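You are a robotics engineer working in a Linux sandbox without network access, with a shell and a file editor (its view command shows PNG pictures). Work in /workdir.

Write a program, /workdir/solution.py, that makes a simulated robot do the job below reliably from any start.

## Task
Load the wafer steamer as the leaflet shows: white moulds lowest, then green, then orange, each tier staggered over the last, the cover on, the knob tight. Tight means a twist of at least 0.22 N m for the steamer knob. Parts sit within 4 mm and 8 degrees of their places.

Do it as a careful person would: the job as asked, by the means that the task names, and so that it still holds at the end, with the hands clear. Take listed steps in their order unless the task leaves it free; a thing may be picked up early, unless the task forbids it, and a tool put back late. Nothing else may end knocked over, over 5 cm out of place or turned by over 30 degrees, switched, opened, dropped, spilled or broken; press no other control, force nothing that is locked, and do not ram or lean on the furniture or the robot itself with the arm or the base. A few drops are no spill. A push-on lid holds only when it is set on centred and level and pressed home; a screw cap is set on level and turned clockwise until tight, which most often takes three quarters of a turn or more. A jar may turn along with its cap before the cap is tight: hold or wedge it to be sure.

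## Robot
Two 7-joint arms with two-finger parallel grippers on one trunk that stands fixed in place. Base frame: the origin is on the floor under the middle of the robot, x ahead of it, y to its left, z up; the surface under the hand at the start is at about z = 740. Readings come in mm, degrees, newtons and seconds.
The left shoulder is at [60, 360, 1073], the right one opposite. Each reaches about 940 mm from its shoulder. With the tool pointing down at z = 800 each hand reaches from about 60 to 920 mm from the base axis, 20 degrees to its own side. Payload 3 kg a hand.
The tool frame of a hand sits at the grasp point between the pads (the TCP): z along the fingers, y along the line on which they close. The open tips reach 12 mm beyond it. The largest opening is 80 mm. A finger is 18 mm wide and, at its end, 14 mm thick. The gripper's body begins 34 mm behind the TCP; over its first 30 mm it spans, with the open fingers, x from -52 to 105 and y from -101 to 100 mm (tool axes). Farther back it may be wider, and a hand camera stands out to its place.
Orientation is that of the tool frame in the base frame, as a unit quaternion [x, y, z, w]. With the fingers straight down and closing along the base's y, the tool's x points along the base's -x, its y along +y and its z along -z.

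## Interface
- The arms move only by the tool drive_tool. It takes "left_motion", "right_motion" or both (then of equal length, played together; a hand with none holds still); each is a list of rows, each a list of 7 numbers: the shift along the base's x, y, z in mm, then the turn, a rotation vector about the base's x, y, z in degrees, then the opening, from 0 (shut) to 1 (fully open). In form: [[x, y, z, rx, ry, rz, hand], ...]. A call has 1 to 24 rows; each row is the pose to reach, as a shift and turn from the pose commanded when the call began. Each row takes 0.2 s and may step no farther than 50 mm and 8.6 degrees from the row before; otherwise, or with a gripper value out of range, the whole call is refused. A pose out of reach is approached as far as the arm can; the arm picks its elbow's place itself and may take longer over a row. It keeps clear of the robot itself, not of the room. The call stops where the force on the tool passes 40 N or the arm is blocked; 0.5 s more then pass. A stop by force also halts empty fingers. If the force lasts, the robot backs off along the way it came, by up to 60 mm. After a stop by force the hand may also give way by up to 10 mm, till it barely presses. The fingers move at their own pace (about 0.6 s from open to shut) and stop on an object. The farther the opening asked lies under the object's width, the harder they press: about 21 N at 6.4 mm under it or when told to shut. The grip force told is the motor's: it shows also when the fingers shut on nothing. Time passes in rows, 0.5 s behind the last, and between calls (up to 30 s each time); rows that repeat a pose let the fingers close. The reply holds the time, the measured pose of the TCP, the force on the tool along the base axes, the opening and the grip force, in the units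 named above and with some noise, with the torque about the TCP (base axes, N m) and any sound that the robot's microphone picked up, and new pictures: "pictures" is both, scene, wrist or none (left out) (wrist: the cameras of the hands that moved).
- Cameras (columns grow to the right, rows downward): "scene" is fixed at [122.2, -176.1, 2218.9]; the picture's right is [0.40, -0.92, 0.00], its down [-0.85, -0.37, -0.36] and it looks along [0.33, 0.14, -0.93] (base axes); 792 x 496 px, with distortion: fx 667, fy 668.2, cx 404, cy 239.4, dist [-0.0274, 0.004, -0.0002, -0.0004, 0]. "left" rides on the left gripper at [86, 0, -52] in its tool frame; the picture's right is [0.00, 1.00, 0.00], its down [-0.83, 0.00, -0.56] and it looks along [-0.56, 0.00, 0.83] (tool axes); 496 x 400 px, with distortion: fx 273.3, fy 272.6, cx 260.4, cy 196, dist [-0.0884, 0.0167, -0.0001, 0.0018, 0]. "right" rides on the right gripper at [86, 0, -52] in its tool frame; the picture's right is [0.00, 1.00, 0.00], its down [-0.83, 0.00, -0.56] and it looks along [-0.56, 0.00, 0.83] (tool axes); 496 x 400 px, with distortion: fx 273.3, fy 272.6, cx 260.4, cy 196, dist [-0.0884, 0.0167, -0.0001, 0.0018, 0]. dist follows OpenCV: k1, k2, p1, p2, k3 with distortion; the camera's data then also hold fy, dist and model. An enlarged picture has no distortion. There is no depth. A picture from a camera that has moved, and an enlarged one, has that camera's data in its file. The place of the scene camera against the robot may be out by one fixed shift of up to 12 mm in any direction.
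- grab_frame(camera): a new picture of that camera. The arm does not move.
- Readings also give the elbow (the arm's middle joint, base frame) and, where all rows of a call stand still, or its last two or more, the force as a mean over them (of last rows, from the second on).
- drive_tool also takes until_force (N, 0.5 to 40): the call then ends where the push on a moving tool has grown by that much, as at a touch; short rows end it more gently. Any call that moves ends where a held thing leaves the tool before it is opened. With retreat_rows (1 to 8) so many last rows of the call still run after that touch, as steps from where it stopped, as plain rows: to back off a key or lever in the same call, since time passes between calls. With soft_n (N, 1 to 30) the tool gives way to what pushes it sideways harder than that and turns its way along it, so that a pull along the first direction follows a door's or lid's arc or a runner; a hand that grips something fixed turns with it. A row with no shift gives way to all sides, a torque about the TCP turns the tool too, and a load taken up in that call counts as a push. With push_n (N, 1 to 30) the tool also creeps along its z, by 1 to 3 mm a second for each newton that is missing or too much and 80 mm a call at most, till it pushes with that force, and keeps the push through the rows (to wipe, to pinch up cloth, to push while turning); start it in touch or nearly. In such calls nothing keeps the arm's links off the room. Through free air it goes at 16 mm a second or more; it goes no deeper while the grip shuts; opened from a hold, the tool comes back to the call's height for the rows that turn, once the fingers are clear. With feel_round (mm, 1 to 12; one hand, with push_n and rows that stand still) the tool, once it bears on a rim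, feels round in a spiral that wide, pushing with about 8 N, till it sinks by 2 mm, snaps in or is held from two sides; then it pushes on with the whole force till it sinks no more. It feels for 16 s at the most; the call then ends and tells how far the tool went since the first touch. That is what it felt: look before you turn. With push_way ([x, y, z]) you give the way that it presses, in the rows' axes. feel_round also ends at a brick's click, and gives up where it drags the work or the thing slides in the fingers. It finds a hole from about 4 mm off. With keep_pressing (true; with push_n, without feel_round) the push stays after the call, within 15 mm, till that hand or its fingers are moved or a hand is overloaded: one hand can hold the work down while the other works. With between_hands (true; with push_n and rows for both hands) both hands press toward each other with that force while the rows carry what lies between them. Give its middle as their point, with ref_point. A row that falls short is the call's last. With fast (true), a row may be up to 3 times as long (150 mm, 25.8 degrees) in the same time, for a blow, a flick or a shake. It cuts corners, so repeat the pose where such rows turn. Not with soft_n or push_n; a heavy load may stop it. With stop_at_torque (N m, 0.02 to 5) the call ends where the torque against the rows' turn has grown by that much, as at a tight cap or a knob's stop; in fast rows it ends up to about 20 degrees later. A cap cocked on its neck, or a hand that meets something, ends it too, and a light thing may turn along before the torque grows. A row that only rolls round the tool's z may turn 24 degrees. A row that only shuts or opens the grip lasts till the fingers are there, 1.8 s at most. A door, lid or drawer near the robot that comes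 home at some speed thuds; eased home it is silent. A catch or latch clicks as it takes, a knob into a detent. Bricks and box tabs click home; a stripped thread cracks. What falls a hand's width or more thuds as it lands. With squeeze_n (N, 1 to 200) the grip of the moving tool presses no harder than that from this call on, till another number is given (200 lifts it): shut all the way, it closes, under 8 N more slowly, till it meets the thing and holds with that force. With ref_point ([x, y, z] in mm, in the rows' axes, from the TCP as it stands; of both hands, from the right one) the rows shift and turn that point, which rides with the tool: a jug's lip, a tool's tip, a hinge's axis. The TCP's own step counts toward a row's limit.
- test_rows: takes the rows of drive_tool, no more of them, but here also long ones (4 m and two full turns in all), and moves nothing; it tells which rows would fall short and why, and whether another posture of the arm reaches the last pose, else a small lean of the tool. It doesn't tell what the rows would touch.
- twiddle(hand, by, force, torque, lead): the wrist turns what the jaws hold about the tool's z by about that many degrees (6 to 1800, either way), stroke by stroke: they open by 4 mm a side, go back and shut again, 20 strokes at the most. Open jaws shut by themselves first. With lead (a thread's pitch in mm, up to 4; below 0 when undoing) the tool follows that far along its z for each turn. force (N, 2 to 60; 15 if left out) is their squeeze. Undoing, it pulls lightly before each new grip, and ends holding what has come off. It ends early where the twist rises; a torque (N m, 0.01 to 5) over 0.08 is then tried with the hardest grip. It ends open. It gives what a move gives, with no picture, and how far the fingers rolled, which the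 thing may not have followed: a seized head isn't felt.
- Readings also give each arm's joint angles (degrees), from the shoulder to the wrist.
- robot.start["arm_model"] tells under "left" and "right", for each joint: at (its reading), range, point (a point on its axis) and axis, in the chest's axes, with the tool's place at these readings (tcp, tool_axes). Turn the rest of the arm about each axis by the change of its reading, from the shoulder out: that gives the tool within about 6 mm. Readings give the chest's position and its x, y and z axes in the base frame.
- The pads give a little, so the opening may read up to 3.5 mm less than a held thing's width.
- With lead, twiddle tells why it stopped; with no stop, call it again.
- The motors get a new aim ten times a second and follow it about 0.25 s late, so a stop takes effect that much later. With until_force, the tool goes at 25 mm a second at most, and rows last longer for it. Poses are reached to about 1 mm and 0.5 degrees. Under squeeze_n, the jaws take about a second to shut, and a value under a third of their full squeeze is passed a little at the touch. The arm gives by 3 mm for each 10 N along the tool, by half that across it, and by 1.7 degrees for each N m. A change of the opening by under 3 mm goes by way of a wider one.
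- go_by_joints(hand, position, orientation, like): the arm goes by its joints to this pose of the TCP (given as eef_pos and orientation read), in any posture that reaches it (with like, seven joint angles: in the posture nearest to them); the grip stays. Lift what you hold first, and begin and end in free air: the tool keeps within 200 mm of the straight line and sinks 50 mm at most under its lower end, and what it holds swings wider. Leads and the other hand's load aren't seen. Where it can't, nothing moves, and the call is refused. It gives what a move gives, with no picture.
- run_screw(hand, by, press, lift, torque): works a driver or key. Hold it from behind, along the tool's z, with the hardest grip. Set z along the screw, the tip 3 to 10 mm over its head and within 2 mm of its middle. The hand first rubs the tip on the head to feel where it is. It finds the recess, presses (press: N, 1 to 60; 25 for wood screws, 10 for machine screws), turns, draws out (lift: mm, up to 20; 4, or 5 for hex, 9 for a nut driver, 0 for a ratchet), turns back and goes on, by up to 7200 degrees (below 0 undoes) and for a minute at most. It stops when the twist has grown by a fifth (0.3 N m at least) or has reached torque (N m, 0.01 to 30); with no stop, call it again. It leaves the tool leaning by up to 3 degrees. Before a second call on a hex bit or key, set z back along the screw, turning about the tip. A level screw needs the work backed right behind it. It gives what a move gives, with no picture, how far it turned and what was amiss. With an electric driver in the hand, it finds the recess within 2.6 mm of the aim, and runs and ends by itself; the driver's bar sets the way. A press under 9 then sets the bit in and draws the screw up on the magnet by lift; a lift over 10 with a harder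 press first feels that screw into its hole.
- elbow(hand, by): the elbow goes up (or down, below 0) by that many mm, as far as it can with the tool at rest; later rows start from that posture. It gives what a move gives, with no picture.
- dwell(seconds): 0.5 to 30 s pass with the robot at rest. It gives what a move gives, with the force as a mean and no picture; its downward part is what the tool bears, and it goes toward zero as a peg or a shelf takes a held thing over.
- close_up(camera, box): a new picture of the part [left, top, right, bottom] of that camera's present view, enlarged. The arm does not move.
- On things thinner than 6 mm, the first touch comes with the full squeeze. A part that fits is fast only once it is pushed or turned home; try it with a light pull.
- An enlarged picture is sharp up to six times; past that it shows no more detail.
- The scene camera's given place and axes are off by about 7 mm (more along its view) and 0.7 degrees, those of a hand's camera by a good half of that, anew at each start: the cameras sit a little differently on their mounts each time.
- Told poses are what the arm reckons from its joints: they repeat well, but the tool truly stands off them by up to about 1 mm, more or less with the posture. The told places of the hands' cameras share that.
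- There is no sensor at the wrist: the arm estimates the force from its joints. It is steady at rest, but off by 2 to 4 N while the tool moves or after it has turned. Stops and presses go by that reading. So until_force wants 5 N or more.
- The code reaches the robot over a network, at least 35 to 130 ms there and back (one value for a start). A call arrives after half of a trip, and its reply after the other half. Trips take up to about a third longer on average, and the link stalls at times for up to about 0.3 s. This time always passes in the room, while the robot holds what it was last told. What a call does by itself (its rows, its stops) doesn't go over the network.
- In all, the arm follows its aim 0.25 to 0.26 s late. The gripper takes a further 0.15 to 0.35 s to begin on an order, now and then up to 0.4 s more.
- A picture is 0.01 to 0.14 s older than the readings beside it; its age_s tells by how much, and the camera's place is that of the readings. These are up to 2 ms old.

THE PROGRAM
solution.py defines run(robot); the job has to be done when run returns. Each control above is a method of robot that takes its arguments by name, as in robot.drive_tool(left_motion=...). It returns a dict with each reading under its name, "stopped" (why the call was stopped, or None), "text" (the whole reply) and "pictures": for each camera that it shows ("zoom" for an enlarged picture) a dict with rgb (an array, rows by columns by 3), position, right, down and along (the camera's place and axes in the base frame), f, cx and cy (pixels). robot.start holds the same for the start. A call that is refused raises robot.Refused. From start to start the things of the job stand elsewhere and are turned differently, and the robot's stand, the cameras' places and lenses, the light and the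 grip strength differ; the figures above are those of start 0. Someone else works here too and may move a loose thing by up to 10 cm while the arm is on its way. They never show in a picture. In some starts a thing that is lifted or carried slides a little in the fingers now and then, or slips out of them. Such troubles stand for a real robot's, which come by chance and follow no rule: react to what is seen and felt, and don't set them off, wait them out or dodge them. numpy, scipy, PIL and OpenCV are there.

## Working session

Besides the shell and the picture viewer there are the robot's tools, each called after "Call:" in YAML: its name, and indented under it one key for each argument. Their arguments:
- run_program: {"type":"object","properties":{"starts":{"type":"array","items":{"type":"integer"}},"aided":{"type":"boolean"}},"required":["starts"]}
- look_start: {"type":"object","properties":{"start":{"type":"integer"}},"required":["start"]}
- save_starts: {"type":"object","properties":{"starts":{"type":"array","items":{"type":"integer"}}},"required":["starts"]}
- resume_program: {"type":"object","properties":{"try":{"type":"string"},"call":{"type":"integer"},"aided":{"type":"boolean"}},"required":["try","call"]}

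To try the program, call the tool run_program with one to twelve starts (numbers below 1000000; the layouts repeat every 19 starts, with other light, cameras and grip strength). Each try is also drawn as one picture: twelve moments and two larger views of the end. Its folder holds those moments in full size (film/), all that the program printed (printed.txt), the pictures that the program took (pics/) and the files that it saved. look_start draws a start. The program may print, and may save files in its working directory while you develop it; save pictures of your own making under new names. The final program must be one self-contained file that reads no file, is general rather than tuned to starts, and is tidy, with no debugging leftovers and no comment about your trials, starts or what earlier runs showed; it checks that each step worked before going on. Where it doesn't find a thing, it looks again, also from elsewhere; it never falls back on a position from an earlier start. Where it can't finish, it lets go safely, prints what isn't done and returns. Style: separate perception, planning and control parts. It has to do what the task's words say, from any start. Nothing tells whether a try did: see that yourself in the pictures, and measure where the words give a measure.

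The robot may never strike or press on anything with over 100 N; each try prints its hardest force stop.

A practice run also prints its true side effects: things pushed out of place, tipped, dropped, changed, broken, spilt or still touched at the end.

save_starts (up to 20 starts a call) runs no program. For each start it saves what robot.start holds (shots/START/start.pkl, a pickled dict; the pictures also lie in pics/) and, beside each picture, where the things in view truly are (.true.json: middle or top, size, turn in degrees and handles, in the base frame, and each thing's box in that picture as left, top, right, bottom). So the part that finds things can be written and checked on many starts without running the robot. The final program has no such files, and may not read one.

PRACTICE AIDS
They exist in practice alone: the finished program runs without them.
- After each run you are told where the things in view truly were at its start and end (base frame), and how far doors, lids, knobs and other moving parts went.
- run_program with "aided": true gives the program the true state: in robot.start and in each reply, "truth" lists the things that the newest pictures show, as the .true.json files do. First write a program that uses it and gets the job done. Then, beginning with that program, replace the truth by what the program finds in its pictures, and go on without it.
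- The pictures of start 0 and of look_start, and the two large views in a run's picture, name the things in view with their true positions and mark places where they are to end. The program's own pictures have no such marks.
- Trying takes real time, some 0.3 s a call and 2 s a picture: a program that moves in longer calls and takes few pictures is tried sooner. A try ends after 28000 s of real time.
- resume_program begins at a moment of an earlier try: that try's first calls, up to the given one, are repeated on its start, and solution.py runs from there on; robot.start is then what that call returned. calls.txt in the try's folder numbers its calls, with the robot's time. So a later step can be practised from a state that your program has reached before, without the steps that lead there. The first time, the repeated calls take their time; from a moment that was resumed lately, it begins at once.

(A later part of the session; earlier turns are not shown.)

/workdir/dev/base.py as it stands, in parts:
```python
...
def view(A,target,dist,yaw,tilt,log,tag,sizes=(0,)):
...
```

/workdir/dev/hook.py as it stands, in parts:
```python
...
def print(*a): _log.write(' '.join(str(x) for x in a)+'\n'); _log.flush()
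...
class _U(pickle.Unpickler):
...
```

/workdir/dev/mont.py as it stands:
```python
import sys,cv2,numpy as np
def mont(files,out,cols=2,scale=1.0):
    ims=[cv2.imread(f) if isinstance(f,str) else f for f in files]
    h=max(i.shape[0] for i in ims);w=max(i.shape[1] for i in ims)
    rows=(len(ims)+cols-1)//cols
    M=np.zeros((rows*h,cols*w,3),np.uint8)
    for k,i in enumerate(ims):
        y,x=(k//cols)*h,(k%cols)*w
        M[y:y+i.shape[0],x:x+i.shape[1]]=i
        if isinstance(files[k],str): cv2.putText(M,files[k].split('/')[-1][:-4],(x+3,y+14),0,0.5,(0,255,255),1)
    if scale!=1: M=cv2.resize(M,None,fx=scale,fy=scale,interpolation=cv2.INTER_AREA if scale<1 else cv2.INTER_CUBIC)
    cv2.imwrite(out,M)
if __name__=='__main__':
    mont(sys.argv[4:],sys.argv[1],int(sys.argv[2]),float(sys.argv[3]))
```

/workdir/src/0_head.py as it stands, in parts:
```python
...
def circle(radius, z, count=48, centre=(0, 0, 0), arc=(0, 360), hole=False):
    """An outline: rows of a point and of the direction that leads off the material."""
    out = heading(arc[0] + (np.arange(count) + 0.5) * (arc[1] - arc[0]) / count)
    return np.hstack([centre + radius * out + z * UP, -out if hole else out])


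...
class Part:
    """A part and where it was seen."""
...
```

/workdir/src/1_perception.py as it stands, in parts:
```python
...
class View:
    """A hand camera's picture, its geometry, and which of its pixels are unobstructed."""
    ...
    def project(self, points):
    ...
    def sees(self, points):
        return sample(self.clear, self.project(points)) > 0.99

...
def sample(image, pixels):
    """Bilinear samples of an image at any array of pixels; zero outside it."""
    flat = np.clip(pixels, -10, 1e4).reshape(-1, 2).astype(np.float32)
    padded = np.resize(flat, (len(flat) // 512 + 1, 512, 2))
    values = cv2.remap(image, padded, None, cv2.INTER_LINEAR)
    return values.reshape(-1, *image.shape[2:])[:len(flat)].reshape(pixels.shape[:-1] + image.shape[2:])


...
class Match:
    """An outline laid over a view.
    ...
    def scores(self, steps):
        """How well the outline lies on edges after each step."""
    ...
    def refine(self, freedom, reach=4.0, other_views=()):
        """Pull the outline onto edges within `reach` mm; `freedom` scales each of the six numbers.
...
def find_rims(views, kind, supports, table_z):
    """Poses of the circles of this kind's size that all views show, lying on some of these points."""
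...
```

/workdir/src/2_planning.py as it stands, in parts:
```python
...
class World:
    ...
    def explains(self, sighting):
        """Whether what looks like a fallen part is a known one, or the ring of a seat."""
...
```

```bash
cd /workdir && cat dev/mk.sh && cat dev/hook.py && cat dev/lib.py && cat dev/e5.py && cat dev/ed.py && ls runs | tail -12 && nproc
```

```text
#!/bin/bash
# mk.sh LAST [RESUME state] [extra file]
cd /workdir; (cat src/*.py; echo; echo "LAST=${1:-99}"; echo "RESUME='${2:+/workdir/runs/$2}'"; cat dev/hook.py $3) > solution.py; python3 -m py_compile solution.py


# ---------------- development wrapper ----------------
import pickle, sys, traceback, time, os
_log=open('log.txt','w'); _n=[0]; _pic=[0]; _truth=[None]
def print(*a): _log.write(' '.join(str(x) for x in a)+'\n'); _log.flush()
np.set_printoptions(precision=2,suppress=True,linewidth=200)
class _Spy:
    def __init__(s,r): s.r=r; s.start=r.start; s.Refused=r.Refused
    def __getattr__(s,name):
        def f(**kw):
            _n[0]+=1
            r=getattr(s.r,name)(**kw)
            if r.get('pictures'):
                _pic[0]+=1; print(f'  #{_n[0]} picture {_pic[0]} {name}')
                if r.get('truth'): pickle.dump(r['truth'],open(f'fits/{_pic[0]:03d}.truth','wb'))
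                return r
            side=kw.get('hand') or ('left' if 'left_motion' in kw else 'right')
            g=lambda k:r.get(side+'_'+k)
            o={k:v for k,v in kw.items() if 'motion' not in k}
            known=('time','left_','right_','chest','left joints','right joints')
            extra=[l for l in r['text'].split('\n') if not l.startswith(known)]
            print(f"  #{_n[0]} {r.get('time')} {side[0]} {g('eef_pos')} F{g('force')} Tz{(g('wrist_torque') or [0])[-1]} w{g('width')}/{g('gripper_force')} q{[round(x) for x in g('joint angles') or []]}".replace(', ',','),o or '',extra or '')
            return r
        return f
def _draw(m,size=400,pad=1.2):
    px,n=m.trace(np.zeros((1,6)));px=px[0];seen=sample(m.view.clear,px)>.99
    q=px[seen] if seen.sum()>3 else px
    c=(q.min(0)+q.max(0))/2;h=(q.max(0)-q.min(0)).max()/2*pad;S=size/2/h
    M=np.array([[S,0,size/2-S*c[0]],[0,S,size/2-S*c[1]]])
    im=cv2.warpAffine(np.ascontiguousarray(m.view.rgb[...,::-1]).astype('u1'),M,(size,size),flags=cv2.INTER_CUBIC)
    for p,s in zip(px,seen): cv2.circle(im,tuple(np.clip(np.round(M@[*p,1]),-9999,9999).astype(int).tolist()),1,(255,0,255) if s else (0,0,0),-1)
    cv2.putText(im,f'{m.support:.2f} {m.visible:.2f}',(3,size-5),0,.5,(0,255,255));return im
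os.makedirs('fits',exist_ok=True)
def _watch(name):
    f=globals()[name]
    def g(view,*a,**k):
        m=f(view,*a,**k); base=f'fits/{_pic[0]:03d}_{name[4:]}'
        while os.path.exists(base+'.pkl'): base+='+'
        pickle.dump((dict(view.picture,rgb=None),view.position,view.axes,np.packbits(view.clear>0),[getattr(x,'name',x) if isinstance(x,Kind) else x for x in a if not isinstance(x,Part)],_pic[0]),open(base+'.pkl','wb'))
        if isinstance(m,Match):
            cv2.imwrite(base+'.jpg',_draw(m)); print('  FIT',_pic[0],name,m.position,f'yaw {m.yaw:.1f} lean {np.degrees(m.rotation[:2,2])} sup {m.support:.2f} vis {m.visible:.2f}')
        else: print('  FIT',_pic[0],name,m and (m.position,round(m.yaw,1)))
        return m
    globals()[name]=g
for _k in [k for k in globals() if k.startswith('fit_')]: _watch(_k)
_fp=find_perched
def find_perched(views,kind,supports,z):
    t=time.process_time(); r=_fp(views,kind,supports,z); w=_job[0].world
    _P(open(f'fits/{_pic[0]:03d}_perched.pk','wb')).dump(([(dict(v.picture,rgb=np.asarray(v.picture['rgb'],'u1')),v.position,v.axes,np.packbits(v.clear>0)) for v in views],kind,supports,z,w))
    print('  PERCHED',_pic[0],kind.name,f'{time.process_time()-t:.0f}s',[(p.position.round(1).tolist(),np.round(p.lean[:2]).tolist(),w.explains(p)) for p in r if not w.explains(p)][:3],'explained',sum(w.explains(p) for p in r))
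    return r
_job=[None]
_wr=Arm.wring
def _w(s):
    t=_wr(s); print('  TWIST',round(t,2)); return t
Arm.wring=_w
_hold=Arm.hold
def _h(s,*a):
    _hold(s,*a); l=s.load; t=l.pose_for(np.zeros(3),0.).tilt
    print('  HOLD',l.kind.name,tool_rotation(0.,s.pose.tilt)@l.offset,f'tilt {t:.1f} (tool {s.pose.tilt:.1f}, yaw {s.pose.yaw:.0f}) roll {np.degrees(l.rotation[1,2]):.1f}')
Arm.hold=_h
class _P(pickle.Pickler):
    def persistent_id(s,o):
        if isinstance(o,Kind): return o.name.upper()
        if isinstance(o,_Spy): return '_robot'
        if isinstance(o,type) and globals().get(o.__name__) is o and o.__module__==__name__: return o.__name__
class _U(pickle.Unpickler):
    def persistent_load(s,i): return globals()[i]
def run(robot):
    global _robot
    _robot=_Spy(robot); first=0; t0=time.time()
    if RESUME: first,job=_U(open(RESUME,'rb')).load(); globals().get('patch',id)(job)
    else: job=Job(_robot)
    _job[0]=job; job.__dict__.setdefault('taken',None)
    try:
        for k,step in list(enumerate(job.steps()))[first:LAST]:
            _P(open(f'state{k}.pkl','wb')).dump((k,job)); print('STEP',k,step[0],'after call',_n[0],'real',round(time.time()-t0),'cpu',round(time.process_time()))
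            if not job.attempt(*step): sys.stdout.write('GAVE UP '+step[0]); print('GAVE UP'); break
            if k==0:
                for a in job.arms: print('  CAL',a.side,a.mounting_error,round(a.table_z,2))
                print('  MAP',[(p.kind.name if not p.tints else colour_name(p.tints),*p.position[:2].round().astype(int).tolist()) for p in job.world.parts],job.world.sides,job.world.backdrop.min(0,initial=9999),job.world.backdrop.max(0,initial=-9999))
                cv2.imwrite('table.png',job.world.table.astype('u1')*255)
        _P(open(f'state_end.pkl','wb')).dump((LAST if LAST<99 else len(job.steps()),job)); print('END after call',_n[0],'real',round(time.time()-t0))
        if 'extra' in globals(): extra(job,_robot)
        elif LAST==99: job.attempt('finish',job.finish,())
    except Exception: print('FAILED',traceback.format_exc()); sys.stdout.write(traceback.format_exc()[-600:])
import pickle,os,json,time,sys
sys.path.insert(0,'/workdir/dev')
from mont import mont
def draw(m,size=400,pad=1.25):
    px,n=m.trace(np.zeros((1,6)));px=px[0];seen=sample(m.view.clear,px)>.99
    q=px[seen] if seen.sum()>3 else px
    c=(q.min(0)+q.max(0))/2;h=(q.max(0)-q.min(0)).max()/2*pad;S=size/2/h
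    M=np.array([[S,0,size/2-S*c[0]],[0,S,size/2-S*c[1]]])
    im=cv2.warpAffine(np.ascontiguousarray(m.view.rgb[...,::-1]).astype('u1'),M,(size,size),flags=cv2.INTER_CUBIC)
    for p,s in zip(px,seen): cv2.circle(im,tuple(np.clip(np.round(M@[*p,1]),-9999,9999).astype(int).tolist()),1,(255,0,255) if s else (0,0,0),-1)
    cv2.putText(im,f'{m.support:.2f} {m.visible:.2f}',(3,size-5),0,.5,(0,255,255));return im
class _U(pickle.Unpickler):
    def persistent_load(s,i): return globals().get(i)
def state(f): return _U(open('/workdir/runs/'+f,'rb')).load()[1]
np.set_printoptions(precision=2,suppress=True,linewidth=200)
def loadfit(run,name):
    """the view and arguments of a logged fit"""
    pic,pos,axes,clear,args,n=pickle.load(open(f'/workdir/runs/{run}/fits/{name}.pkl','rb'))
    import glob
    fs=sorted(glob.glob(f'/workdir/runs/{run}/pics/*.png'),key=lambda f:int(os.path.basename(f).split('_')[0]))
    fs=[f for f in fs if not os.path.basename(f).startswith('000')]
    pic['rgb']=cv2.imread(fs[n-1])[...,::-1].copy()
    v=View(pic,np.zeros(6)); v.position,v.axes=pos,axes
    v.clear=np.unpackbits(clear)[:v.clear.size].reshape(v.clear.shape).astype('f4')
    return v,[globals()[a.upper()] if isinstance(a,str) and a.upper() in globals() else a for a in args]
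def extra(job,robot):
    """practice only: let parts fall onto others, then retrieve them"""
    w=job.world; rng=np.random.default_rng(int(os.environ.get('SEED',SEED)))
    for kind,onto,off,height in DROPS:
        try:
            targets=[w.steamer.centre] if onto is FOOT else [p.position for p in w.loose(onto)]
            target=targets[rng.integers(len(targets))]
            spot=at_height(target+off*heading(rng.uniform(0,360)),w.table_z)
            parts=sorted([p for p in w.loose(kind) if level_distance(p.position,target)>5],key=lambda p:level_distance(p.position,spot)+rng.uniform(0,200))
            free=spare_spots(w,kind.radius,spot)[0]
            arm,plan=next((a,t) for p in parts for a in job.by_nearness(spot) if (t:=plan_transfer(a.kinematics,w,p,free)))
            print('DROP',kind.name,'onto',onto.name,off,spot,'call',_n[0])
            job.pick(arm,plan.part,plan.pick)
            pose=arm.load.pose_for(spot+height*UP,plan.place.yaw)
            if onto is FOOT:
                pose=best_pose(grip_options(arm.kinematics,w,kind,spot+height*UP,tool_yaws(arm.kinematics),[arm.load.tilt],w.obstacles())) or pose.raised(100)
            job.travel(arm,pose); arm.load=None; arm.set_opening(FULL_OPENING); job.recover()
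            print('RESULT',job.attempt('retrieve',job.retrieve,()),[len(w.loose(k)) for k in (MOULD,LEAF,COVER,KNOB)]); job.taken=None
        except (Setback,StopIteration) as e: print('DROP SETBACK',repr(e)); job.attempt('r',lambda:(job.recover(),job.retrieve()),())
import glob
def rep(old,new,count=1):
    hits=[f for f in sorted(glob.glob('/workdir/src/*.py')) if old in open(f).read()]
    assert len(hits)==1,(len(hits),old[:80])
    s=open(hits[0]).read(); assert count==0 or s.count(old)==count,(s.count(old),old[:80])
    open(hits[0],'w').write(s.replace(old,new))
def between(a,b,new):
    hits=[f for f in sorted(glob.glob('/workdir/src/*.py')) if a in open(f).read()]
    assert len(hits)==1,(len(hits),a)
    s=open(hits[0]).read(); assert s.count(a)==1,a
    i=s.index(a); j=s.index(b,i+len(a)) if b else len(s)
    open(hits[0],'w').write(s[:i]+new+s[j:])
018_start1
018_start2
018_start3
018_start4
019_start1
019_start2
019_start3
019_start4
019_start5
019_start6
020_start1
021_start4
2
```

```bash
cd /workdir && tail -n 70 runs/021_start4/log.txt | cut -c1-230; ls runs/021_start4/fits | tr '\n' ' '
```

```text
  FIT 32 fit_close [532.42 370.93 791.38] yaw 0.0 lean [-0.18  0.  ] sup 0.90 vis 1.00
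  HOLD mould [ -3.12  -0.77 -16.02] tilt 23.6 (tool 23.5, yaw -40) roll -0.1
  #133 410.7 l [702.7,318.7,798.9] F[-2.7,1.1,-0.7] Tz-0.28 w51.1/38.1 q[17,50,-13,84,-3,67,-32]  
  #134 413.8 l [703.7,318.4,755.1] F[1.9,-1.6,-0.2] Tz0.14 w51.1/37.9 q[17,55,-12,82,-3,64,-31] {'until_force': 8.0} ["stopped in row 11 (left hand): the force on the tool changed by as much as was asked; the commanded pose now li
  #135 414.8 l [703.7,318.4,755.0] F[2.0,-1.5,-0.7] Tz0.13 w68.2/0.0 q[17,55,-12,82,-3,64,-31]  
  #136 416.6 l [702.9,318.5,828.6] F[1.7,-0.7,-2.0] Tz0.01 w68.2/0.0 q[17,46,-13,85,-4,69,-32]  
RESULT True [8, 2, 1, 1]
DROP mould onto foot 62 [727.22 117.93 739.38] call 136
  #137 421.1 l [568.0,-197.4,826.1] F[2.2,-3.7,-4.0] Tz-0.18 w79.9/0.0 q[56,55,-13,71,13,55,72]  
  #138 picture 33 drive_tool
  FIT 33 fit_standing [ 567.9  -196.66  738.02] yaw 0.0 lean [0. 0.] sup 1.00 vis 1.00
  #139 423.8 l [568.0,-196.7,789.0] F[2.9,-3.6,-2.7] Tz-0.17 w67.9/0.0 q[56,59,-12,69,13,53,72]  
  #140 425.8 l [567.6,-196.4,756.3] F[-3.3,2.2,2.1] Tz0.03 w67.9/0.0 q[55,63,-11,68,13,51,72] {'until_force': 8.0} 
  #141 427.4 l [567.7,-196.4,756.4] F[-3.2,1.9,1.9] Tz0.02 w51.1/38.1 q[55,63,-11,68,13,51,72]  
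  HOLD mould [  0.04  -0.3  -18.38] tilt 0.1 (tool 0.1, yaw 30) roll -0.1
  #142 429.2 l [567.7,-196.7,801.8] F[-1.1,1.4,-2.3] Tz0.0 w51.1/37.4 q[56,58,-12,70,12,53,72]  
  #143 430.0 l [568.1,-196.5,802.2] F[-1.2,1.4,-2.1] Tz0.03 w51.1/37.8 q[56,58,-12,70,12,53,72]  
  #144 picture 34 close_up
  FIT 34 fit_close [ 567.38 -197.52  784.73] yaw 0.1 lean [-0.18 -0.07] sup 0.89 vis 1.00
  HOLD mould [ -1.13  -0.5  -17.47] tilt 0.3 (tool 0.1, yaw 30) roll -0.0
  #145 435.9 l [727.7,117.3,837.0] F[-1.9,4.3,1.5] Tz0.5 w51.1/38.1 q[12,45,9,87,-9,48,-95]  
  #146 436.7 l [727.2,117.7,828.7] F[-0.2,4.3,2.2] Tz0.51 w51.1/37.5 q[12,46,9,87,-9,48,-95]  
  #147 437.9 l [727.2,117.9,828.3] F[-0.6,4.2,2.3] Tz0.52 w79.9/0.1 q[12,46,9,87,-9,48,-95]  
  #148 440.1 l [727.2,118.6,947.7] F[0.6,5.3,0.5] Tz0.34 w79.9/0.1 q[11,36,11,86,-8,59,-96]  
  #149 442.0 l [625.6,25.0,929.2] F[0.2,4.4,3.4] Tz0.36 w79.9/0.0 q[30,29,6,100,-28,57,-68]  
  #150 picture 35 drive_tool
  #151 444.4 l [702.9,-21.5,930.4] F[-1.0,5.0,2.4] Tz0.32 w79.9/0.1 q[31,46,6,70,-26,68,-74]  
  #152 picture 36 drive_tool
  FIT 36 fit_level [666.47 103.17 756.02] yaw -4.4 lean [0. 0.] sup 0.71 vis 0.89
  PERCHED 36 mould 9s [([646.1, 143.8, 752.7], [-3.0, 6.0], False), ([644.4, 156.6, 736.3], [19.0, 2.0], False), ([635.6, 55.4, 759.3], [-20.0, 22.0], False)] explained 10
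retrieve: the fallen mould cannot be gripped
  #153 456.6 l [702.5,-21.1,947.7] F[-0.1,2.9,2.3] Tz0.36 w79.9/0.0 q[31,45,6,70,-26,69,-74]  
  #154 458.6 l [585.2,-95.3,930.0] F[-0.7,7.1,4.1] Tz0.09 w79.9/0.1 q[38,36,10,89,-30,61,-69]  
  #155 picture 37 drive_tool
  #156 461.1 l [654.2,-154.1,929.6] F[-1.6,3.4,1.2] Tz0.19 w79.9/0.0 q[41,58,9,49,-28,76,-76]  
  #157 picture 38 drive_tool
  PERCHED 38 mould 7s [([639.4, 56.9, 751.6], [1.0, 2.0], False), ([598.1, -126.2, 740.6], [-23.0, 5.0], False), ([638.0, 57.8, 771.7], [59.0, 11.0], False)] explained 7
retrieve: the fallen mould cannot be gripped
  #158 471.0 l [654.4,-154.0,948.0] F[-2.5,4.6,0.6] Tz0.22 w79.9/0.2 q[41,58,9,48,-28,78,-77]  
  #159 472.9 l [514.6,-190.4,929.6] F[1.6,3.7,1.4] Tz0.31 w79.9/0.1 q[45,40,13,83,-32,64,-69]  
  #160 picture 39 drive_tool
  #161 476.8 l [572.5,-257.1,929.4] F[-0.1,4.1,-0.1] Tz0.16 w79.9/0.0 q[61,75,-28,22,7,86,-87]  
  #162 picture 40 drive_tool
  PERCHED 40 mould 7s [([471.5, -217.8, 729.7], [-10.0, 3.0], False), ([599.6, -124.1, 747.5], [-1.0, 1.0], False), ([604.4, -116.7, 732.0], [6.0, -12.0], False)] explained 7
  #163 485.9 l [553.3,-250.5,901.6] F[1.0,2.9,3.2] Tz0.3 w79.9/0.1 q[57,84,-23,6,6,93,-80]  ['left hand out of reach, approached as far as the arm can: row 3 (row 3: joint 4 at its end (1 is at the shoulder); short by 35.0 mm and 
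retrieve: the left arm was held up: out of reach
  #164 487.5 l [553.3,-250.5,948.3] F[-0.8,2.1,1.6] Tz0.28 w79.9/0.1 q[58,79,-23,9,6,95,-81]  
  #165 488.6 l [549.9,-249.1,943.1] F[0.3,2.3,2.8] Tz0.23 w79.9/0.0 q[57,81,-23,7,6,96,-81]  ['left hand out of reach, approached as far as the arm can: row 2 (row 2: joint 4 at its end (1 is at the shoulder); short by 21.0 mm and
retrieve: the left arm was held up: out of reach
  #166 489.5 l [550.4,-248.9,947.4] F[0.6,2.9,2.9] Tz0.24 w79.9/0.0 q[57,81,-23,6,6,97,-81]  
  #167 490.4 l [550.1,-249.2,947.4] F[-0.1,3.0,2.9] Tz0.22 w79.9/0.1 q[58,81,-28,6,10,97,-81]  ['left hand out of reach, approached as far as the arm can: row 1 (row 1: joint 4 at its end (1 is at the shoulder); short by 8.0 mm an
retrieve: the left arm was held up: out of reach
  #168 491.1 l [550.3,-249.1,947.5] F[-0.4,3.0,2.8] Tz0.25 w79.9/0.1 q[58,81,-28,6,10,97,-81]  
  #169 492.0 l [549.3,-248.7,945.1] F[-1.1,3.7,2.2] Tz0.26 w79.9/0.1 q[58,81,-28,6,10,97,-82]  ['left hand out of reach, approached as far as the arm can: row 1 (row 1: joint 4 at its end (1 is at the shoulder); short by 6.0 mm an
retrieve: the left arm was held up: out of reach
RESULT False [7, 2, 1, 1]
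DROP knob onto mould 20 [ 579.94 -120.99  739.38] call 169
  #170 493.1 l [549.7,-248.3,945.3] F[-2.5,4.5,2.5] Tz0.13 w79.9/0.1 q[58,81,-28,7,10,97,-81]  ['left hand out of reach, approached as far as the arm can: row 1 (row 1: joint 4 at its end (1 is at the shoulder); short by 11.0 mm a
DROP SETBACK Setback('the left arm was held up: out of reach')
  #171 494.1 l [549.8,-248.5,948.0] F[-1.8,4.3,2.5] Tz0.2 w79.9/0.1 q[58,81,-32,5,15,97,-81]  
  #172 picture 41 drive_tool
DROP leaf onto leaf 100 [611.22 615.48 739.38] call 172
  #173 496.6 l [550.5,-247.8,946.9] F[-1.6,3.8,3.0] Tz0.28 w79.9/0.1 q[57,82,-32,5,15,97,-81]  ['left hand out of reach, approached as far as the arm can: row 1 (row 1: joint 4 at its end (1 is at the shoulder); short by 11.0 mm a
DROP SETBACK Setback('the left arm was held up: out of reach')
  #174 497.3 l [550.4,-247.8,948.1] F[-1.8,3.8,3.0] Tz0.26 w79.9/0.0 q[58,81,-32,5,15,97,-81]  
  #175 picture 42 drive_tool
DROP mould onto cover 25 [729.75 -97.78 739.38] call 175
  #176 499.9 l [550.3,-246.0,948.2] F[-2.3,3.3,3.1] Tz0.26 w79.9/0.1 q[58,81,-37,6,19,98,-81]  ['left hand out of reach, approached as far as the arm can: row 1 (row 1: joint 4 at its end (1 is at the shoulder); short by 10.0 mm a
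DROP SETBACK Setback('the left arm was held up: out of reach')
  #177 picture 43 drive_tool
001.truth 001_standing.jpg 001_standing.pkl 002.truth 002_close.jpg 002_close.pkl 003.truth 003_level.jpg 003_level.pkl 004.truth 004_close.jpg 004_close.pkl 005.truth 005_standing.jpg 005_standing.pkl 006.truth 006_standing.jpg 006_standing.pkl 007.truth 007_close.jpg 007_close.pkl 008.truth 009.truth 009_perched.pk 010.truth 010_standing.jpg 010_standing.pkl 011.truth 012.truth 012_perched.pk 013.truth 013_standing.jpg 013_standing.pkl 014.truth 014_close.jpg 014_close.pkl 015.truth 015_standing.jpg 015_standing.pkl 016.truth 016_close.jpg 016_close.pkl 017.truth 018.truth 018_perched.pk 019.truth 019_standing.jpg 019_standing.pkl 020.truth 020_close.jpg 020_close.pkl 021.truth 021_standing.jpg 021_standing.pkl 022.truth 022_close.jpg 022_close.pkl 023.truth 024.truth 024_perched.pk 025.truth 025_standing.jpg 025_standing.pkl 026.truth 026_close.jpg 026_close.pkl 027.truth 027_standing.jpg 027_standing.pkl 028.truth 028_close.jpg 028_close.pkl 029.truth 030.truth 030_perched.pk 031.truth 031_standing.jpg 031_standing.pkl 032.truth 032_close.jpg 032_close.pkl 033.truth 033_standing.jpg 033_standing.pkl 034.truth 034_close.jpg 034_close.pkl 035.truth 036.truth 036_level.jpg 036_level.pkl 036_perched.pk 037.truth 038.truth 038_perched.pk 039.truth 040.truth 040_perched.pk 041.truth 042.truth 043.truth 
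```

```bash
cd /workdir && cat dev/mont.py && cat dev/all.py && cat dev/regress.py | head -60 && ls runs/021_start4/pics | head -60 | tr '\n' ' ' && python3 dev/mont.py /tmp/m.png 2 1.5 runs/021_start4/pics/035_*.png runs/021_start4/pics/036_*.png
```

```text
import sys,cv2,numpy as np
def mont(files,out,cols=2,scale=1.0):
    ims=[cv2.imread(f) if isinstance(f,str) else f for f in files]
    h=max(i.shape[0] for i in ims);w=max(i.shape[1] for i in ims)
    rows=(len(ims)+cols-1)//cols
    M=np.zeros((rows*h,cols*w,3),np.uint8)
    for k,i in enumerate(ims):
        y,x=(k//cols)*h,(k%cols)*w
        M[y:y+i.shape[0],x:x+i.shape[1]]=i
        if isinstance(files[k],str): cv2.putText(M,files[k].split('/')[-1][:-4],(x+3,y+14),0,0.5,(0,255,255),1)
    if scale!=1: M=cv2.resize(M,None,fx=scale,fy=scale,interpolation=cv2.INTER_AREA if scale<1 else cv2.INTER_CUBIC)
    cv2.imwrite(out,M)
if __name__=='__main__':
    mont(sys.argv[4:],sys.argv[1],int(sys.argv[2]),float(sys.argv[3]))
import glob
exec(''.join(open(f).read() for f in sorted(glob.glob('/workdir/src/*.py')))+open('/workdir/dev/lib.py').read())
exec(open('/workdir/dev/all.py').read())
import re
def logged(run):
    d={}
    for l in open(f'/workdir/runs/{run}/log.txt'):
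        m=re.match(r'  FIT (\d+) fit_(\w+) \[(.*?)\] yaw (\S+) lean \[(.*?)\] sup (\S+)',l)
        if m:
            k=f'{int(m[1]):03d}_{m[2]}'
            while k in d: k+='+'
            d[k]=(np.array(m[3].split(),float),float(m[4]),np.array(m[5].split(),float),float(m[6]))
    return d
def truth_near(run,n,m,kind):
    try: t=pickle.load(open(f'/workdir/runs/{run}/fits/{n}.truth','rb'))
    except Exception: return None
    c=m.position+m.rotation@[0,0,kind.height/2]
    t=[np.array(x['centre']) for x in t if kind.name in x['name']]
    return min((c-x for x in t),key=np.linalg.norm) if t else None
def cases(what,runs='019'):
    for r in sorted(glob.glob(f'/workdir/runs/{runs}*')):
        r=os.path.basename(r)
        for k,old in logged(r).items():
            if k[4:].rstrip('+')==what: yield (r,k,old,*loadfit(r,k))
if __name__=='__main__' and len(sys.argv)>1:
    what=sys.argv[1]; rows=[]; t0=time.time()
    for r,k,old,v,a in cases(what,*sys.argv[2:3]):
        m=globals()['fit_'+what](v,*a); kind=a[0] if isinstance(a[0],Kind) else MOULD if 'mould' in what else KNOB
        e=truth_near(r,k[:3],m,kind) if kind is not LEAF and what not in('rod','level') else None
        rows.append((m.support,old[3]))
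        if m.support<.72 or np.linalg.norm(m.position-old[0])>.5 or abs(m.support-old[3])>.08:
            print(r[4:],k,kind.name,f'sup {old[3]:.2f}->{m.support:.2f} moved',m.position-old[0],f'lean {m.lean:.1f} err',e)
            cv2.imwrite(f'/tmp/r_{r[9:]}_{k}.jpg',draw(m))
    print(len(rows),np.mean(rows,0),round((time.time()-t0)/len(rows),2),'s each')
080_left.json 080_left.png 082_left.json 082_left.png 090_zoom.json 090_zoom.png 092_left.json 092_left.png 094_zoom.json 094_zoom.png 101_zoom.json 101_zoom.png 105_right.json 105_right.png 111_zoom.json 111_zoom.png 117_right.json 117_right.png 119_right.json 119_right.png 122_right.json 122_right.png 125_right.json 125_right.png 127_right.json 127_right.png 130_right.json 130_right.png 136_zoom.json 136_zoom.png 144_right.json 144_right.png 151_zoom.json 151_zoom.png 156_right.json 156_right.png 159_right.json 159_right.png 161_right.json 161_right.png 168_zoom.json 168_zoom.png 175_right.json 175_right.png 181_zoom.json 181_zoom.png 187_right.json 187_right.png 189_right.json 189_right.png 191_right.json 191_right.png 198_zoom.json 198_zoom.png 206_left.json 206_left.png 212_zoom.json 212_zoom.png 218_left.json 218_left.png [ WARN:0@0.008] global loadsave.cpp:275 findDecoder imread_('runs/021_start4/pics/035_*.png'): can't open/read file: check file path/integrity
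[ WARN:0@0.008] global loadsave.cpp:275 findDecoder imread_('runs/021_start4/pics/036_*.png'): can't open/read file: check file path/integrity
Traceback (most recent call last):
  File "/workdir/dev/mont.py", line 14, in <module>
    mont(sys.argv[4:],sys.argv[1],int(sys.argv[2]),float(sys.argv[3]))
    ~~~~^^^^^^^^^^^^^^^^^^^^^^^^^^^^^^^^^^^^^^^^^^^^^^^^^^^^^^^^^^^^^^
  File "/workdir/dev/mont.py", line 4, in mont
    h=max(i.shape[0] for i in ims);w=max(i.shape[1] for i in ims)
  File "/workdir/dev/mont.py", line 4, in <genexpr>
    h=max(i.shape[0] for i in ims);w=max(i.shape[1] for i in ims)
          ^^^^^^^
AttributeError: 'NoneType' object has no attribute 'shape'
```

```bash
cd /workdir && cat > dev/perch.py <<'EOF'
exec(open('/workdir/dev/all.py').read())
def loadperch(f):
    vs,kind,sup,z,w=_U(open(f,'rb')).load(); views=[]
    for pic,pos,axes,clear in vs:
        v=View(pic,np.zeros(6)); v.position,v.axes=pos,axes
        v.clear=np.unpackbits(clear)[:v.clear.size].reshape(v.clear.shape).astype('f4'); views.append(v)
    t=f.replace('_perched.pk','.truth')
    return views,kind,sup,z,w,(pickle.load(open(t,'rb')) if os.path.exists(t) else [])
if __name__=='__main__' and len(sys.argv)>1:
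    ims=[]
    for f in sys.argv[1:]:
        views,kind,sup,z,w,t=loadperch(f)
        print(f,kind.name,z,[(x['name'],x['centre'],x.get('size')) for x in t if kind.name in x['name'] and x['centre'][2]>z+kind.height/2+2.5])
        ims+=[np.ascontiguousarray(v.rgb[...,::-1]).astype('u1') for v in views]
    mont(ims,'/tmp/m.png',2,1.3)
EOF
python3 dev/perch.py runs/021_start4/fits/0{09,36}_perched.pk; python3 - <<'EOF'
import pickle
print(pickle.load(open('/workdir/runs/021_start4/fits/036.truth','rb'))[:3])
EOF
```

```text
runs/021_start4/fits/009_perched.pk mould 740.7492602547534 [('white sago mould', [717.0, 100.0, 769.0], [53.0, 53.0, 18.0]), ('green sago mould', [677.0, -83.0, 756.0], [53.0, 53.0, 18.0])]
runs/021_start4/fits/036_perched.pk mould 738.0166581899041 [('white sago mould', [716.0, 99.0, 769.0], [53.0, 53.0, 18.0]), ('white sago mould', [738.0, 138.0, 765.0], [53.0, 53.0, 18.0])]
[{'name': 'steamer foot', 'centre': [666.0, 103.0, 810.0], 'size': [136.0, 136.0, 140.0], 'yaw': -94.0, 'tilt': 0, 'foot_top_z': [740.0, 880.0]}, {'name': 'steamer leaf', 'centre': [538.0, 318.0, 756.0], 'size': [153.0, 141.0, 32.0], 'yaw': 1.0, 'tilt': 0, 'foot_top_z': [740.0, 772.0]}, {'name': 'white sago mould', 'centre': [716.0, 99.0, 769.0], 'size': [53.0, 53.0, 18.0], 'yaw': 63.0, 'tilt': 2, 'foot_top_z': [759.0, 779.0]}]
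```

View /tmp/m.png

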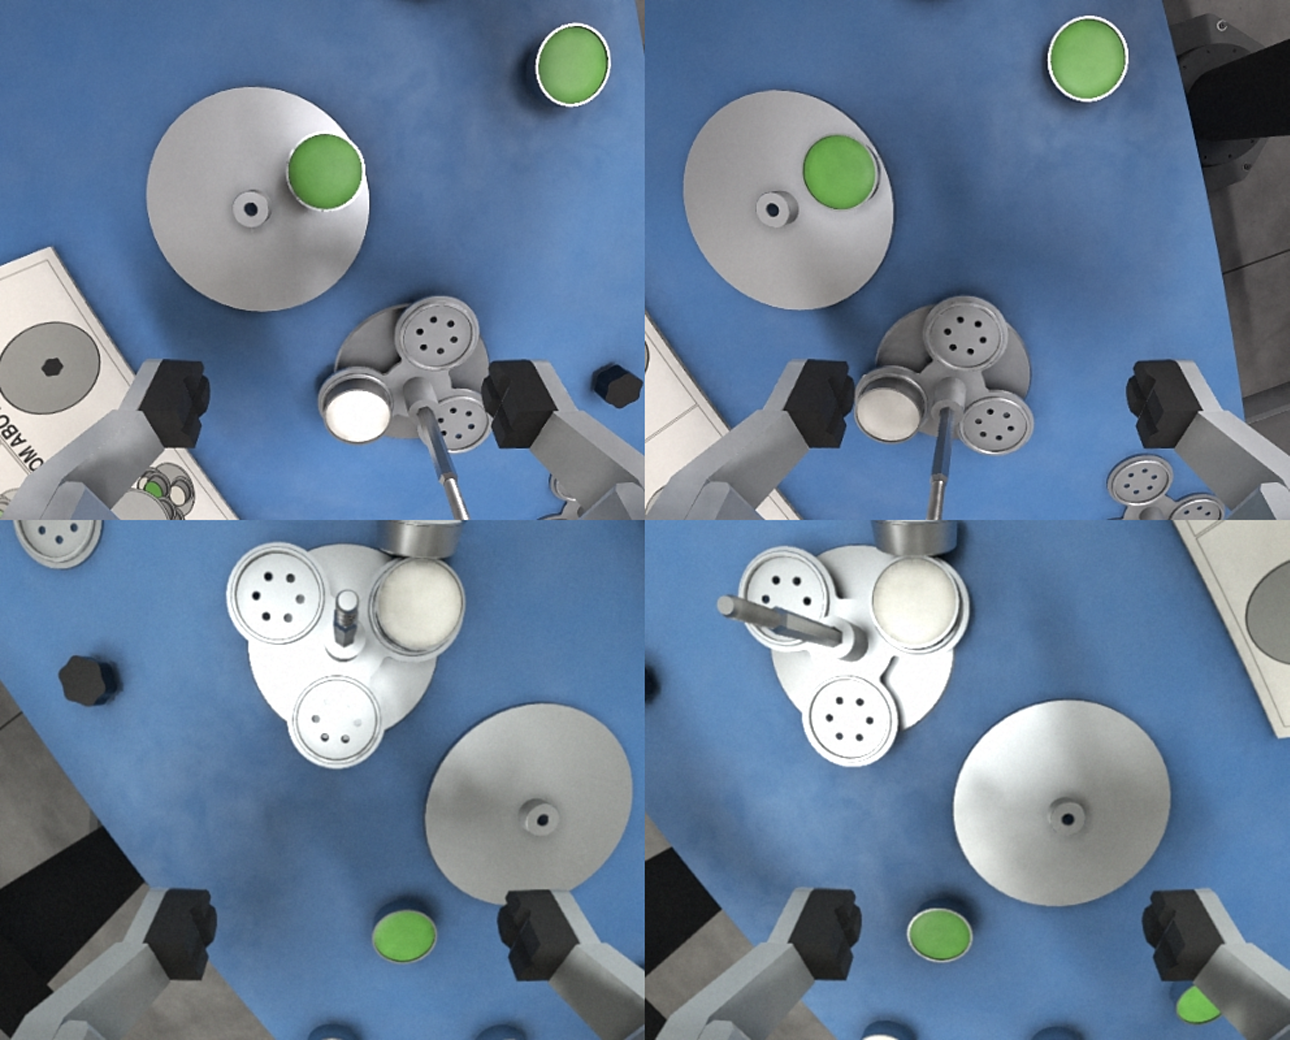

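```bash
cd /workdir && cat > /tmp/p1.py <<'EOF'
exec(open('/workdir/dev/perch.py').read().replace("__main__","x"))
def plain(view,m,kind):
    r,h=kind.disc
    pts=m.position+np.vstack([circle(r*s,h,int(8+30*s))[:,:3] for s in (.2,.4,.6,.78)])@m.rotation.T
    seen=view.sees(pts); c=sample(view.rgb,view.project(pts[seen]))
    if seen.sum()<5: return 9,9
    l=np.log(c+20); return round(float(np.percentile(np.abs(l-np.median(l,0)).max(1),90)),2), np.median(c,0).round().astype(int).tolist()
for f in sorted(glob.glob('/workdir/runs/02*/fits/*_perched.pk')):
    views,kind,sup,z,w,t=loadperch(f)
    print(f[14:],[(x['centre'],x['tilt']) for x in t if kind.name in x['name'] and x['centre'][2]>z+kind.height/2+3.5])
    middle=np.array([0,0,kind.disc[1]]); ms=[]
    for centre,rotation in find_rims(views,kind,sup,z):
        m=Match(views[0],kind.outline,centre-rotation@middle,rotation,False,rotation,middle).refine([3,3,5,8,8,0],2.0,views[1:])
        ss=[replace(m,view=v).refine([0]*6,0.5) for v in views]
        sc=[replace(m,view=v).scores(np.zeros((1,6)))[0] for v in views]
        ms.append((min(s.support for s in ss),m,ss,sc))
    n=0
    for s,m,ss,sc in sorted(ms,key=lambda x:-x[0]):
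        p=Part(kind,m.position)
        if w.explains(p): continue
        c=m.position+m.rotation@[0,0,9]; e=min(np.linalg.norm(c-x['centre']) for x in t if kind.name in x['name'])
        print('  ',m.position.round(0),f'lean {m.lean:.0f} err {e:.0f} sup',[round(x.support,2) for x in ss],'vis',[round(x.visible,1) for x in ss],'sc',np.round(sc,2),[plain(v,m,kind) for v in views]); n+=1
        if n>4: break
EOF
python3 /tmp/p1.py | sed 's/np.float64//g; s/[()]//g'
```

```text
021_start4/fits/009_perched.pk [[717.0, 100.0, 769.0], 1, [677.0, -83.0, 756.0], 3]
   [683. -84. 743.] lean 20 err 5 sup [0.85, 0.81] vis [1.0, 1.0] sc [0.66 0.62] [0.23, [115, 165, 94], 0.1, [109, 164, 84]]
   [637.  54. 763.] lean 14 err 93 sup [0.75, 0.75] vis [1.0, 1.0] sc [0.5  0.45] [0.23, [158, 158, 161], 0.26, [137, 136, 138]]
   [638.  54. 763.] lean 15 err 93 sup [0.77, 0.73] vis [1.0, 1.0] sc [0.49 0.46] [0.22, [158, 157, 160], 0.25, [137, 136, 138]]
   [678. -88. 746.] lean 19 err 3 sup [0.83, 0.71] vis [1.0, 1.0] sc [0.66 0.62] [0.18, [114, 164, 93], 0.1, [109, 165, 84]]
   [716.  91. 766.] lean 15 err 12 sup [0.71, 0.69] vis [1.0, 0.7] sc [0.52 0.52] [0.65, [254, 254, 254], 0.62, [191, 185, 178]]
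021_start4/fits/012_perched.pk [[717.0, 100.0, 769.0], 1, [677.0, -83.0, 756.0], 3]
   [ 478. -212.  746.] lean 1 err 7 sup [1.0, 1.0] vis [0.4, 1.0] sc [0.67 0.72] [0.05, [223, 216, 210], 0.06, [186, 180, 174]]
   [ 478. -212.  746.] lean 1 err 7 sup [1.0, 1.0] vis [0.4, 1.0] sc [0.67 0.72] [0.05, [223, 216, 210], 0.06, [186, 180, 174]]
   [677. -84. 747.] lean 2 err 1 sup [0.98, 0.94] vis [1.0, 1.0] sc [0.62 0.56] [0.13, [93, 139, 73], 0.18, [96, 142, 74]]
   [677. -83. 747.] lean 2 err 1 sup [0.98, 0.92] vis [1.0, 1.0] sc [0.62 0.57] [0.13, [93, 139, 73], 0.18, [96, 143, 74]]
   [ 479. -209.  744.] lean 6 err 5 sup [0.95, 0.79] vis [0.4, 1.0] sc [0.67 0.66] [0.06, [222, 216, 210], 0.07, [186, 181, 175]]
021_start4/fits/018_perched.pk [[717.0, 100.0, 769.0], 1, [547.0, -401.0, 767.0], 0]
   [ 547. -402.  759.] lean 1 err 1 sup [0.95, 1.0] vis [0.9, 0.9] sc [0.68 0.67] [0.23, [227, 143, 88], 0.26, [219, 130, 67]]
   [ 549. -404.  761.] lean 9 err 4 sup [0.79, 0.85] vis [0.9, 1.0] sc [0.64 0.64] [0.24, [228, 145, 88], 0.29, [220, 130, 67]]
   [ 548. -400.  758.] lean 5 err 1 sup [0.77, 0.9] vis [0.9, 1.0] sc [0.69 0.68] [0.25, [228, 144, 88], 0.26, [222, 132, 67]]
   [ 545. -402.  752.] lean 1 err 6 sup [0.77, 0.72] vis [0.9, 1.0] sc [0.71 0.68] [0.19, [228, 144, 87], 0.24, [221, 133, 68]]
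   [ 762. -309.  746.] lean 4 err 7 sup [0.69, 0.83] vis [0.5, 1.0] sc [0.6  0.63] [0.12, [116, 179, 88], 0.09, [108, 168, 81]]
021_start4/fits/024_perched.pk [[717.0, 100.0, 769.0], 1, [587.0, -363.0, 758.0], 25]
   [ 583. -366.  747.] lean 29 err 3 sup [0.79, 0.88] vis [1.0, 1.0] sc [0.61 0.62] [0.15, [180, 100, 42], 0.13, [171, 94, 39]]
   [ 515. -300.  734.] lean 3 err 7 sup [0.83, 0.77] vis [1.0, 1.0] sc [0.73 0.7 ] [0.21, [227, 142, 88], 0.18, [215, 133, 78]]
   [ 547. -387.  757.] lean 31 err 16 sup [0.74, 0.83] vis [0.5, 0.5] sc [0.48 0.52] [0.15, [182, 110, 68], 0.31, [206, 121, 60]]
   [ 547. -386.  756.] lean 29 err 15 sup [0.74, 0.78] vis [0.5, 0.5] sc [0.47 0.52] [0.15, [182, 110, 69], 0.31, [206, 122, 60]]
   [ 547. -387.  763.] lean 39 err 21 sup [0.74, 0.96] vis [0.5, 0.5] sc [0.45 0.52] [0.16, [182, 111, 71], 0.28, [206, 122, 60]]
021_start4/fits/030_perched.pk [[717.0, 100.0, 769.0], 1, [532.0, 371.0, 756.0], 0]
   [534. 371. 741.] lean 1 err 6 sup [0.79, 0.77] vis [1.0, 1.0] sc [0.55 0.65] [0.1, [119, 185, 89], 0.19, [132, 198, 104]]
   [534. 371. 741.] lean 7 err 7 sup [0.75, 0.79] vis [1.0, 1.0] sc [0.54 0.69] [0.1, [118, 185, 90], 0.19, [132, 198, 105]]
   [534. 378. 740.] lean 25 err 8 sup [0.73, 0.75] vis [1.0, 1.0] sc [0.53 0.62] [0.17, [119, 184, 90], 0.17, [134, 198, 106]]
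   [534. 369. 745.] lean 10 err 3 sup [0.77, 0.73] vis [1.0, 1.0] sc [0.52 0.57] [0.12, [118, 185, 90], 0.16, [133, 197, 107]]
   [534. 372. 740.] lean 7 err 7 sup [0.71, 0.83] vis [1.0, 1.0] sc [0.54 0.69] [0.11, [118, 185, 90], 0.19, [132, 198, 105]]
021_start4/fits/036_perched.pk [[716.0, 99.0, 769.0], 2, [738.0, 138.0, 765.0], 58]
   [646. 144. 753.] lean 7 err 83 sup [0.73, 0.81] vis [1.0, 1.0] sc [0.53 0.5 ] [0.35, [237, 243, 244], 0.76, [222, 228, 227]]
   [636.  55. 759.] lean 30 err 87 sup [0.75, 0.67] vis [1.0, 1.0] sc [0.48 0.49] [0.13, [252, 253, 254], 0.2, [255, 254, 254]]
   [644. 157. 736.] lean 19 err 93 sup [0.88, 0.65] vis [1.0, 1.0] sc [0.57 0.48] [0.17, [239, 245, 246], 0.74, [224, 230, 229]]
   [644.  57. 765.] lean 25 err 85 sup [0.71, 0.56] vis [1.0, 1.0] sc [0.55 0.42] [0.17, [251, 253, 253], 0.29, [254, 254, 254]]
   [646. 139. 762.] lean 14 err 80 sup [0.69, 0.56] vis [1.0, 1.0] sc [0.5  0.42] [0.26, [236, 243, 243], 0.74, [214, 220, 221]]
021_start4/fits/038_perched.pk [[716.0, 99.0, 769.0], 2, [738.0, 138.0, 765.0], 58]
   [639.  57. 752.] lean 3 err 88 sup [0.78, 0.97] vis [0.6, 0.6] sc [0.49 0.57] [0.09, [213, 220, 220], 0.1, [179, 184, 183]]
   [ 598. -126.  741.] lean 24 err 3 sup [1.0, 0.75] vis [1.0, 1.0] sc [0.66 0.67] [0.19, [107, 163, 85], 0.16, [124, 175, 104]]
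   [ 604. -116.  747.] lean 10 err 8 sup [0.71, 0.79] vis [1.0, 1.0] sc [0.52 0.7 ] [0.24, [104, 160, 82], 0.18, [123, 173, 103]]
   [638.  58. 772.] lean 60 err 91 sup [0.7, 0.82] vis [0.6, 0.7] sc [0.54 0.6 ] [0.45, [210, 216, 215], 0.33, [177, 182, 181]]
   [631.  96. 758.] lean 60 err 93 sup [0.65, 0.64] vis [0.4, 0.5] sc [0.44 0.38] [0.11, [180, 185, 183], 0.17, [140, 143, 141]]
021_start4/fits/040_perched.pk [[716.0, 99.0, 769.0], 2, [738.0, 138.0, 765.0], 58]
   [ 517. -303.  732.] lean 1 err 9 sup [0.88, 0.79] vis [1.0, 1.0] sc [0.65 0.67] [0.18, [187, 108, 47], 0.29, [192, 117, 63]]
   [ 472. -218.  730.] lean 10 err 12 sup [0.73, 0.79] vis [1.0, 1.0] sc [0.61 0.62] [0.05, [191, 190, 179], 0.08, [244, 244, 230]]
   [ 604. -117.  732.] lean 13 err 9 sup [0.71, 0.67] vis [1.0, 1.0] sc [0.68 0.63] [0.21, [124, 183, 101], 0.22, [128, 191, 104]]
   [ 596. -126.  749.] lean 16 err 10 sup [0.71, 0.6] vis [1.0, 1.0] sc [0.58 0.63] [0.23, [122, 182, 99], 0.21, [128, 191, 103]]
   [ 521. -293.  747.] lean 5 err 9 sup [0.85, 0.6] vis [1.0, 1.0] sc [0.63 0.55] [0.2, [187, 107, 46], 0.32, [192, 118, 69]]
```

```bash
cd /workdir && cat dev/slips.py; grep -h "left the" runs/*/log.txt | cut -c1-260 | head -30
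```

```text
import re,glob,sys,numpy as np
n=0
for f in sorted(glob.glob('/workdir/runs/*/log.txt')):
    t0=None
    for l in open(f):
        m=re.match(r'  #(\d+) ([\d.]+) (\w) (\[.*?\]) F.* w([\d.]+)/([\d.]+)',l)
        if not m: continue
        t=float(m[2]);p=np.array(eval(m[4]));w=float(m[5]);g=float(m[6])
        if t0 is None and w>15 and g>8: t0,p0,w0,side,d,last,tl=t,p,w,m[3],0,p,t; n+=1; continue
        if t0 is None or m[3]!=side: continue
        d+=np.linalg.norm(p-last);last=p
        if 'left the tool' in l or w<w0-8:
            if f.split('/')[3]>=(sys.argv[1:] or [''])[0]: print(f.split('/')[3],'#'+m[1],'w',w0,f'after {tl-t0:.1f}-{t-t0:.1f}s {d:.0f}mm height {p[2]-p0[2]:.0f}',re.findall(r'row \d+',l))
            t0=None
        elif g<3: t0=None
        tl=t
print(n,'grips')
  #25 190.1 r [706.5,-393.7,815.0] F[-1.4,-1.4,-4.5] Tz-0.13 w0.0/9.8 q[-12,40,12,101,-25,46,-55]  ['stopped in row 6 (right hand): the held thing left the tool; the commanded pose is now the measured one']
the mould left the fingers
the mould left the fingers
  #104 354.6 l [588.7,-177.9,812.8] F[2.7,1.1,0.8] Tz0.16 w0.0/11.2 q[57,58,-17,70,17,55,68]  ['stopped in row 2 (left hand): the held thing left the tool; the commanded pose is now the measured one']
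    raise Setback(f"the {name} left the fingers")
<run_path>.Setback: the mould left the fingers
<run_path>.Setback: the left arm was held up: stopped in row 2 (left hand): the held thing left the tool; the commanded pose is now the measured one
  #69 453.3 l [679.5,305.2,823.1] F[-0.4,-0.8,-0.8] Tz0.05 w0.0/14.4 q[25,39,-12,104,-46,54,-49]  ['stopped in row 9 (left hand): the held thing left the tool; the commanded pose is now the measured one']
leaf 3: the leaf left the fingers
  #127 277.1 l [515.6,-199.1,810.8] F[0.3,-0.1,-2.6] Tz0.07 w0.0/11.4 q[43,54,14,76,-23,58,-46]  ['stopped in row 8 (left hand): the held thing left the tool; the commanded pose is now the measured one']
white mould 1: the mould left the fingers
  #107 237.7 r [678.3,-191.3,804.1] F[0.6,-0.5,-0.5] Tz-0.17 w0.0/21.5 q[8,40,10,102,-24,44,-57]  ['stopped in row 6 (right hand): the held thing left the tool; the commanded pose is now the measured one']
white mould 2: the mould left the fingers
  #179 384.4 r [618.9,22.7,826.8] F[-1.4,-0.8,3.1] Tz-0.13 w0.0/22.6 q[21,43,18,95,-31,48,-67]  ['stopped in row 11 (right hand): the held thing left the tool; the commanded pose is now the measured one']
white mould 2: the mould left the fingers
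  #186 401.3 l [534.9,-56.4,919.9] F[-0.8,-1.3,-0.3] Tz-0.06 w0.0/11.9 q[3,32,43,107,-27,51,-101]  ['stopped in row 11 (left hand): the held thing left the tool; the commanded pose is now the measured one']
green mould 2: the mould left the fingers
```

```bash
cd /workdir && python3 dev/slips.py; grep -h -B6 "left the tool" runs/019*/log.txt | cut -c1-200
```

```text
010_start0 #25 w 51.4 after 0.0-2.5s 54mm height 54 ['row 6']
010_start0 #103 w 51.1 after 0.0-1.8s 54mm height 54 []
011_start0 #69 w 24.1 after 1.8-5.8s 228mm height 55 ['row 9']
018_start1 #127 w 51.5 after 2.7-5.4s 159mm height 51 ['row 8']
018_start2 #107 w 51.0 after 0.0-2.1s 44mm height 44 ['row 6']
018_start2 #179 w 50.9 after 2.6-7.0s 266mm height 67 ['row 11']
019_start1 #186 w 51.2 after 2.6-6.0s 254mm height 162 ['row 11']
151 grips
  HOLD mould [ -0.11   0.33 -19.06] tilt -0.1 (tool -0.1, yaw -160) roll 0.3
  #183 397.1 l [427.7,-191.5,803.1] F[-2.8,-0.3,-0.8] Tz-0.03 w51.2/22.5 q[25,48,35,98,-38,45,-82]  
  #184 397.9 l [427.6,-191.6,803.0] F[-2.4,-0.4,-1.4] Tz-0.03 w51.2/22.6 q[25,48,35,98,-38,45,-82]  
  #185 picture 58 close_up
  FIT 58 fit_close [ 428.37 -192.08  784.36] yaw -160.9 lean [0.  0.1] sup 0.93 vis 1.00
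  HOLD mould [ -0.56   0.6  -18.65] tilt -0.0 (tool -0.1, yaw -160) roll 0.2
  #186 401.3 l [534.9,-56.4,919.9] F[-0.8,-1.3,-0.3] Tz-0.06 w0.0/11.9 q[3,32,43,107,-27,51,-101]  ['stopped in row 11 (left hand): the held thing left the tool; the commanded pose is now the measured
```

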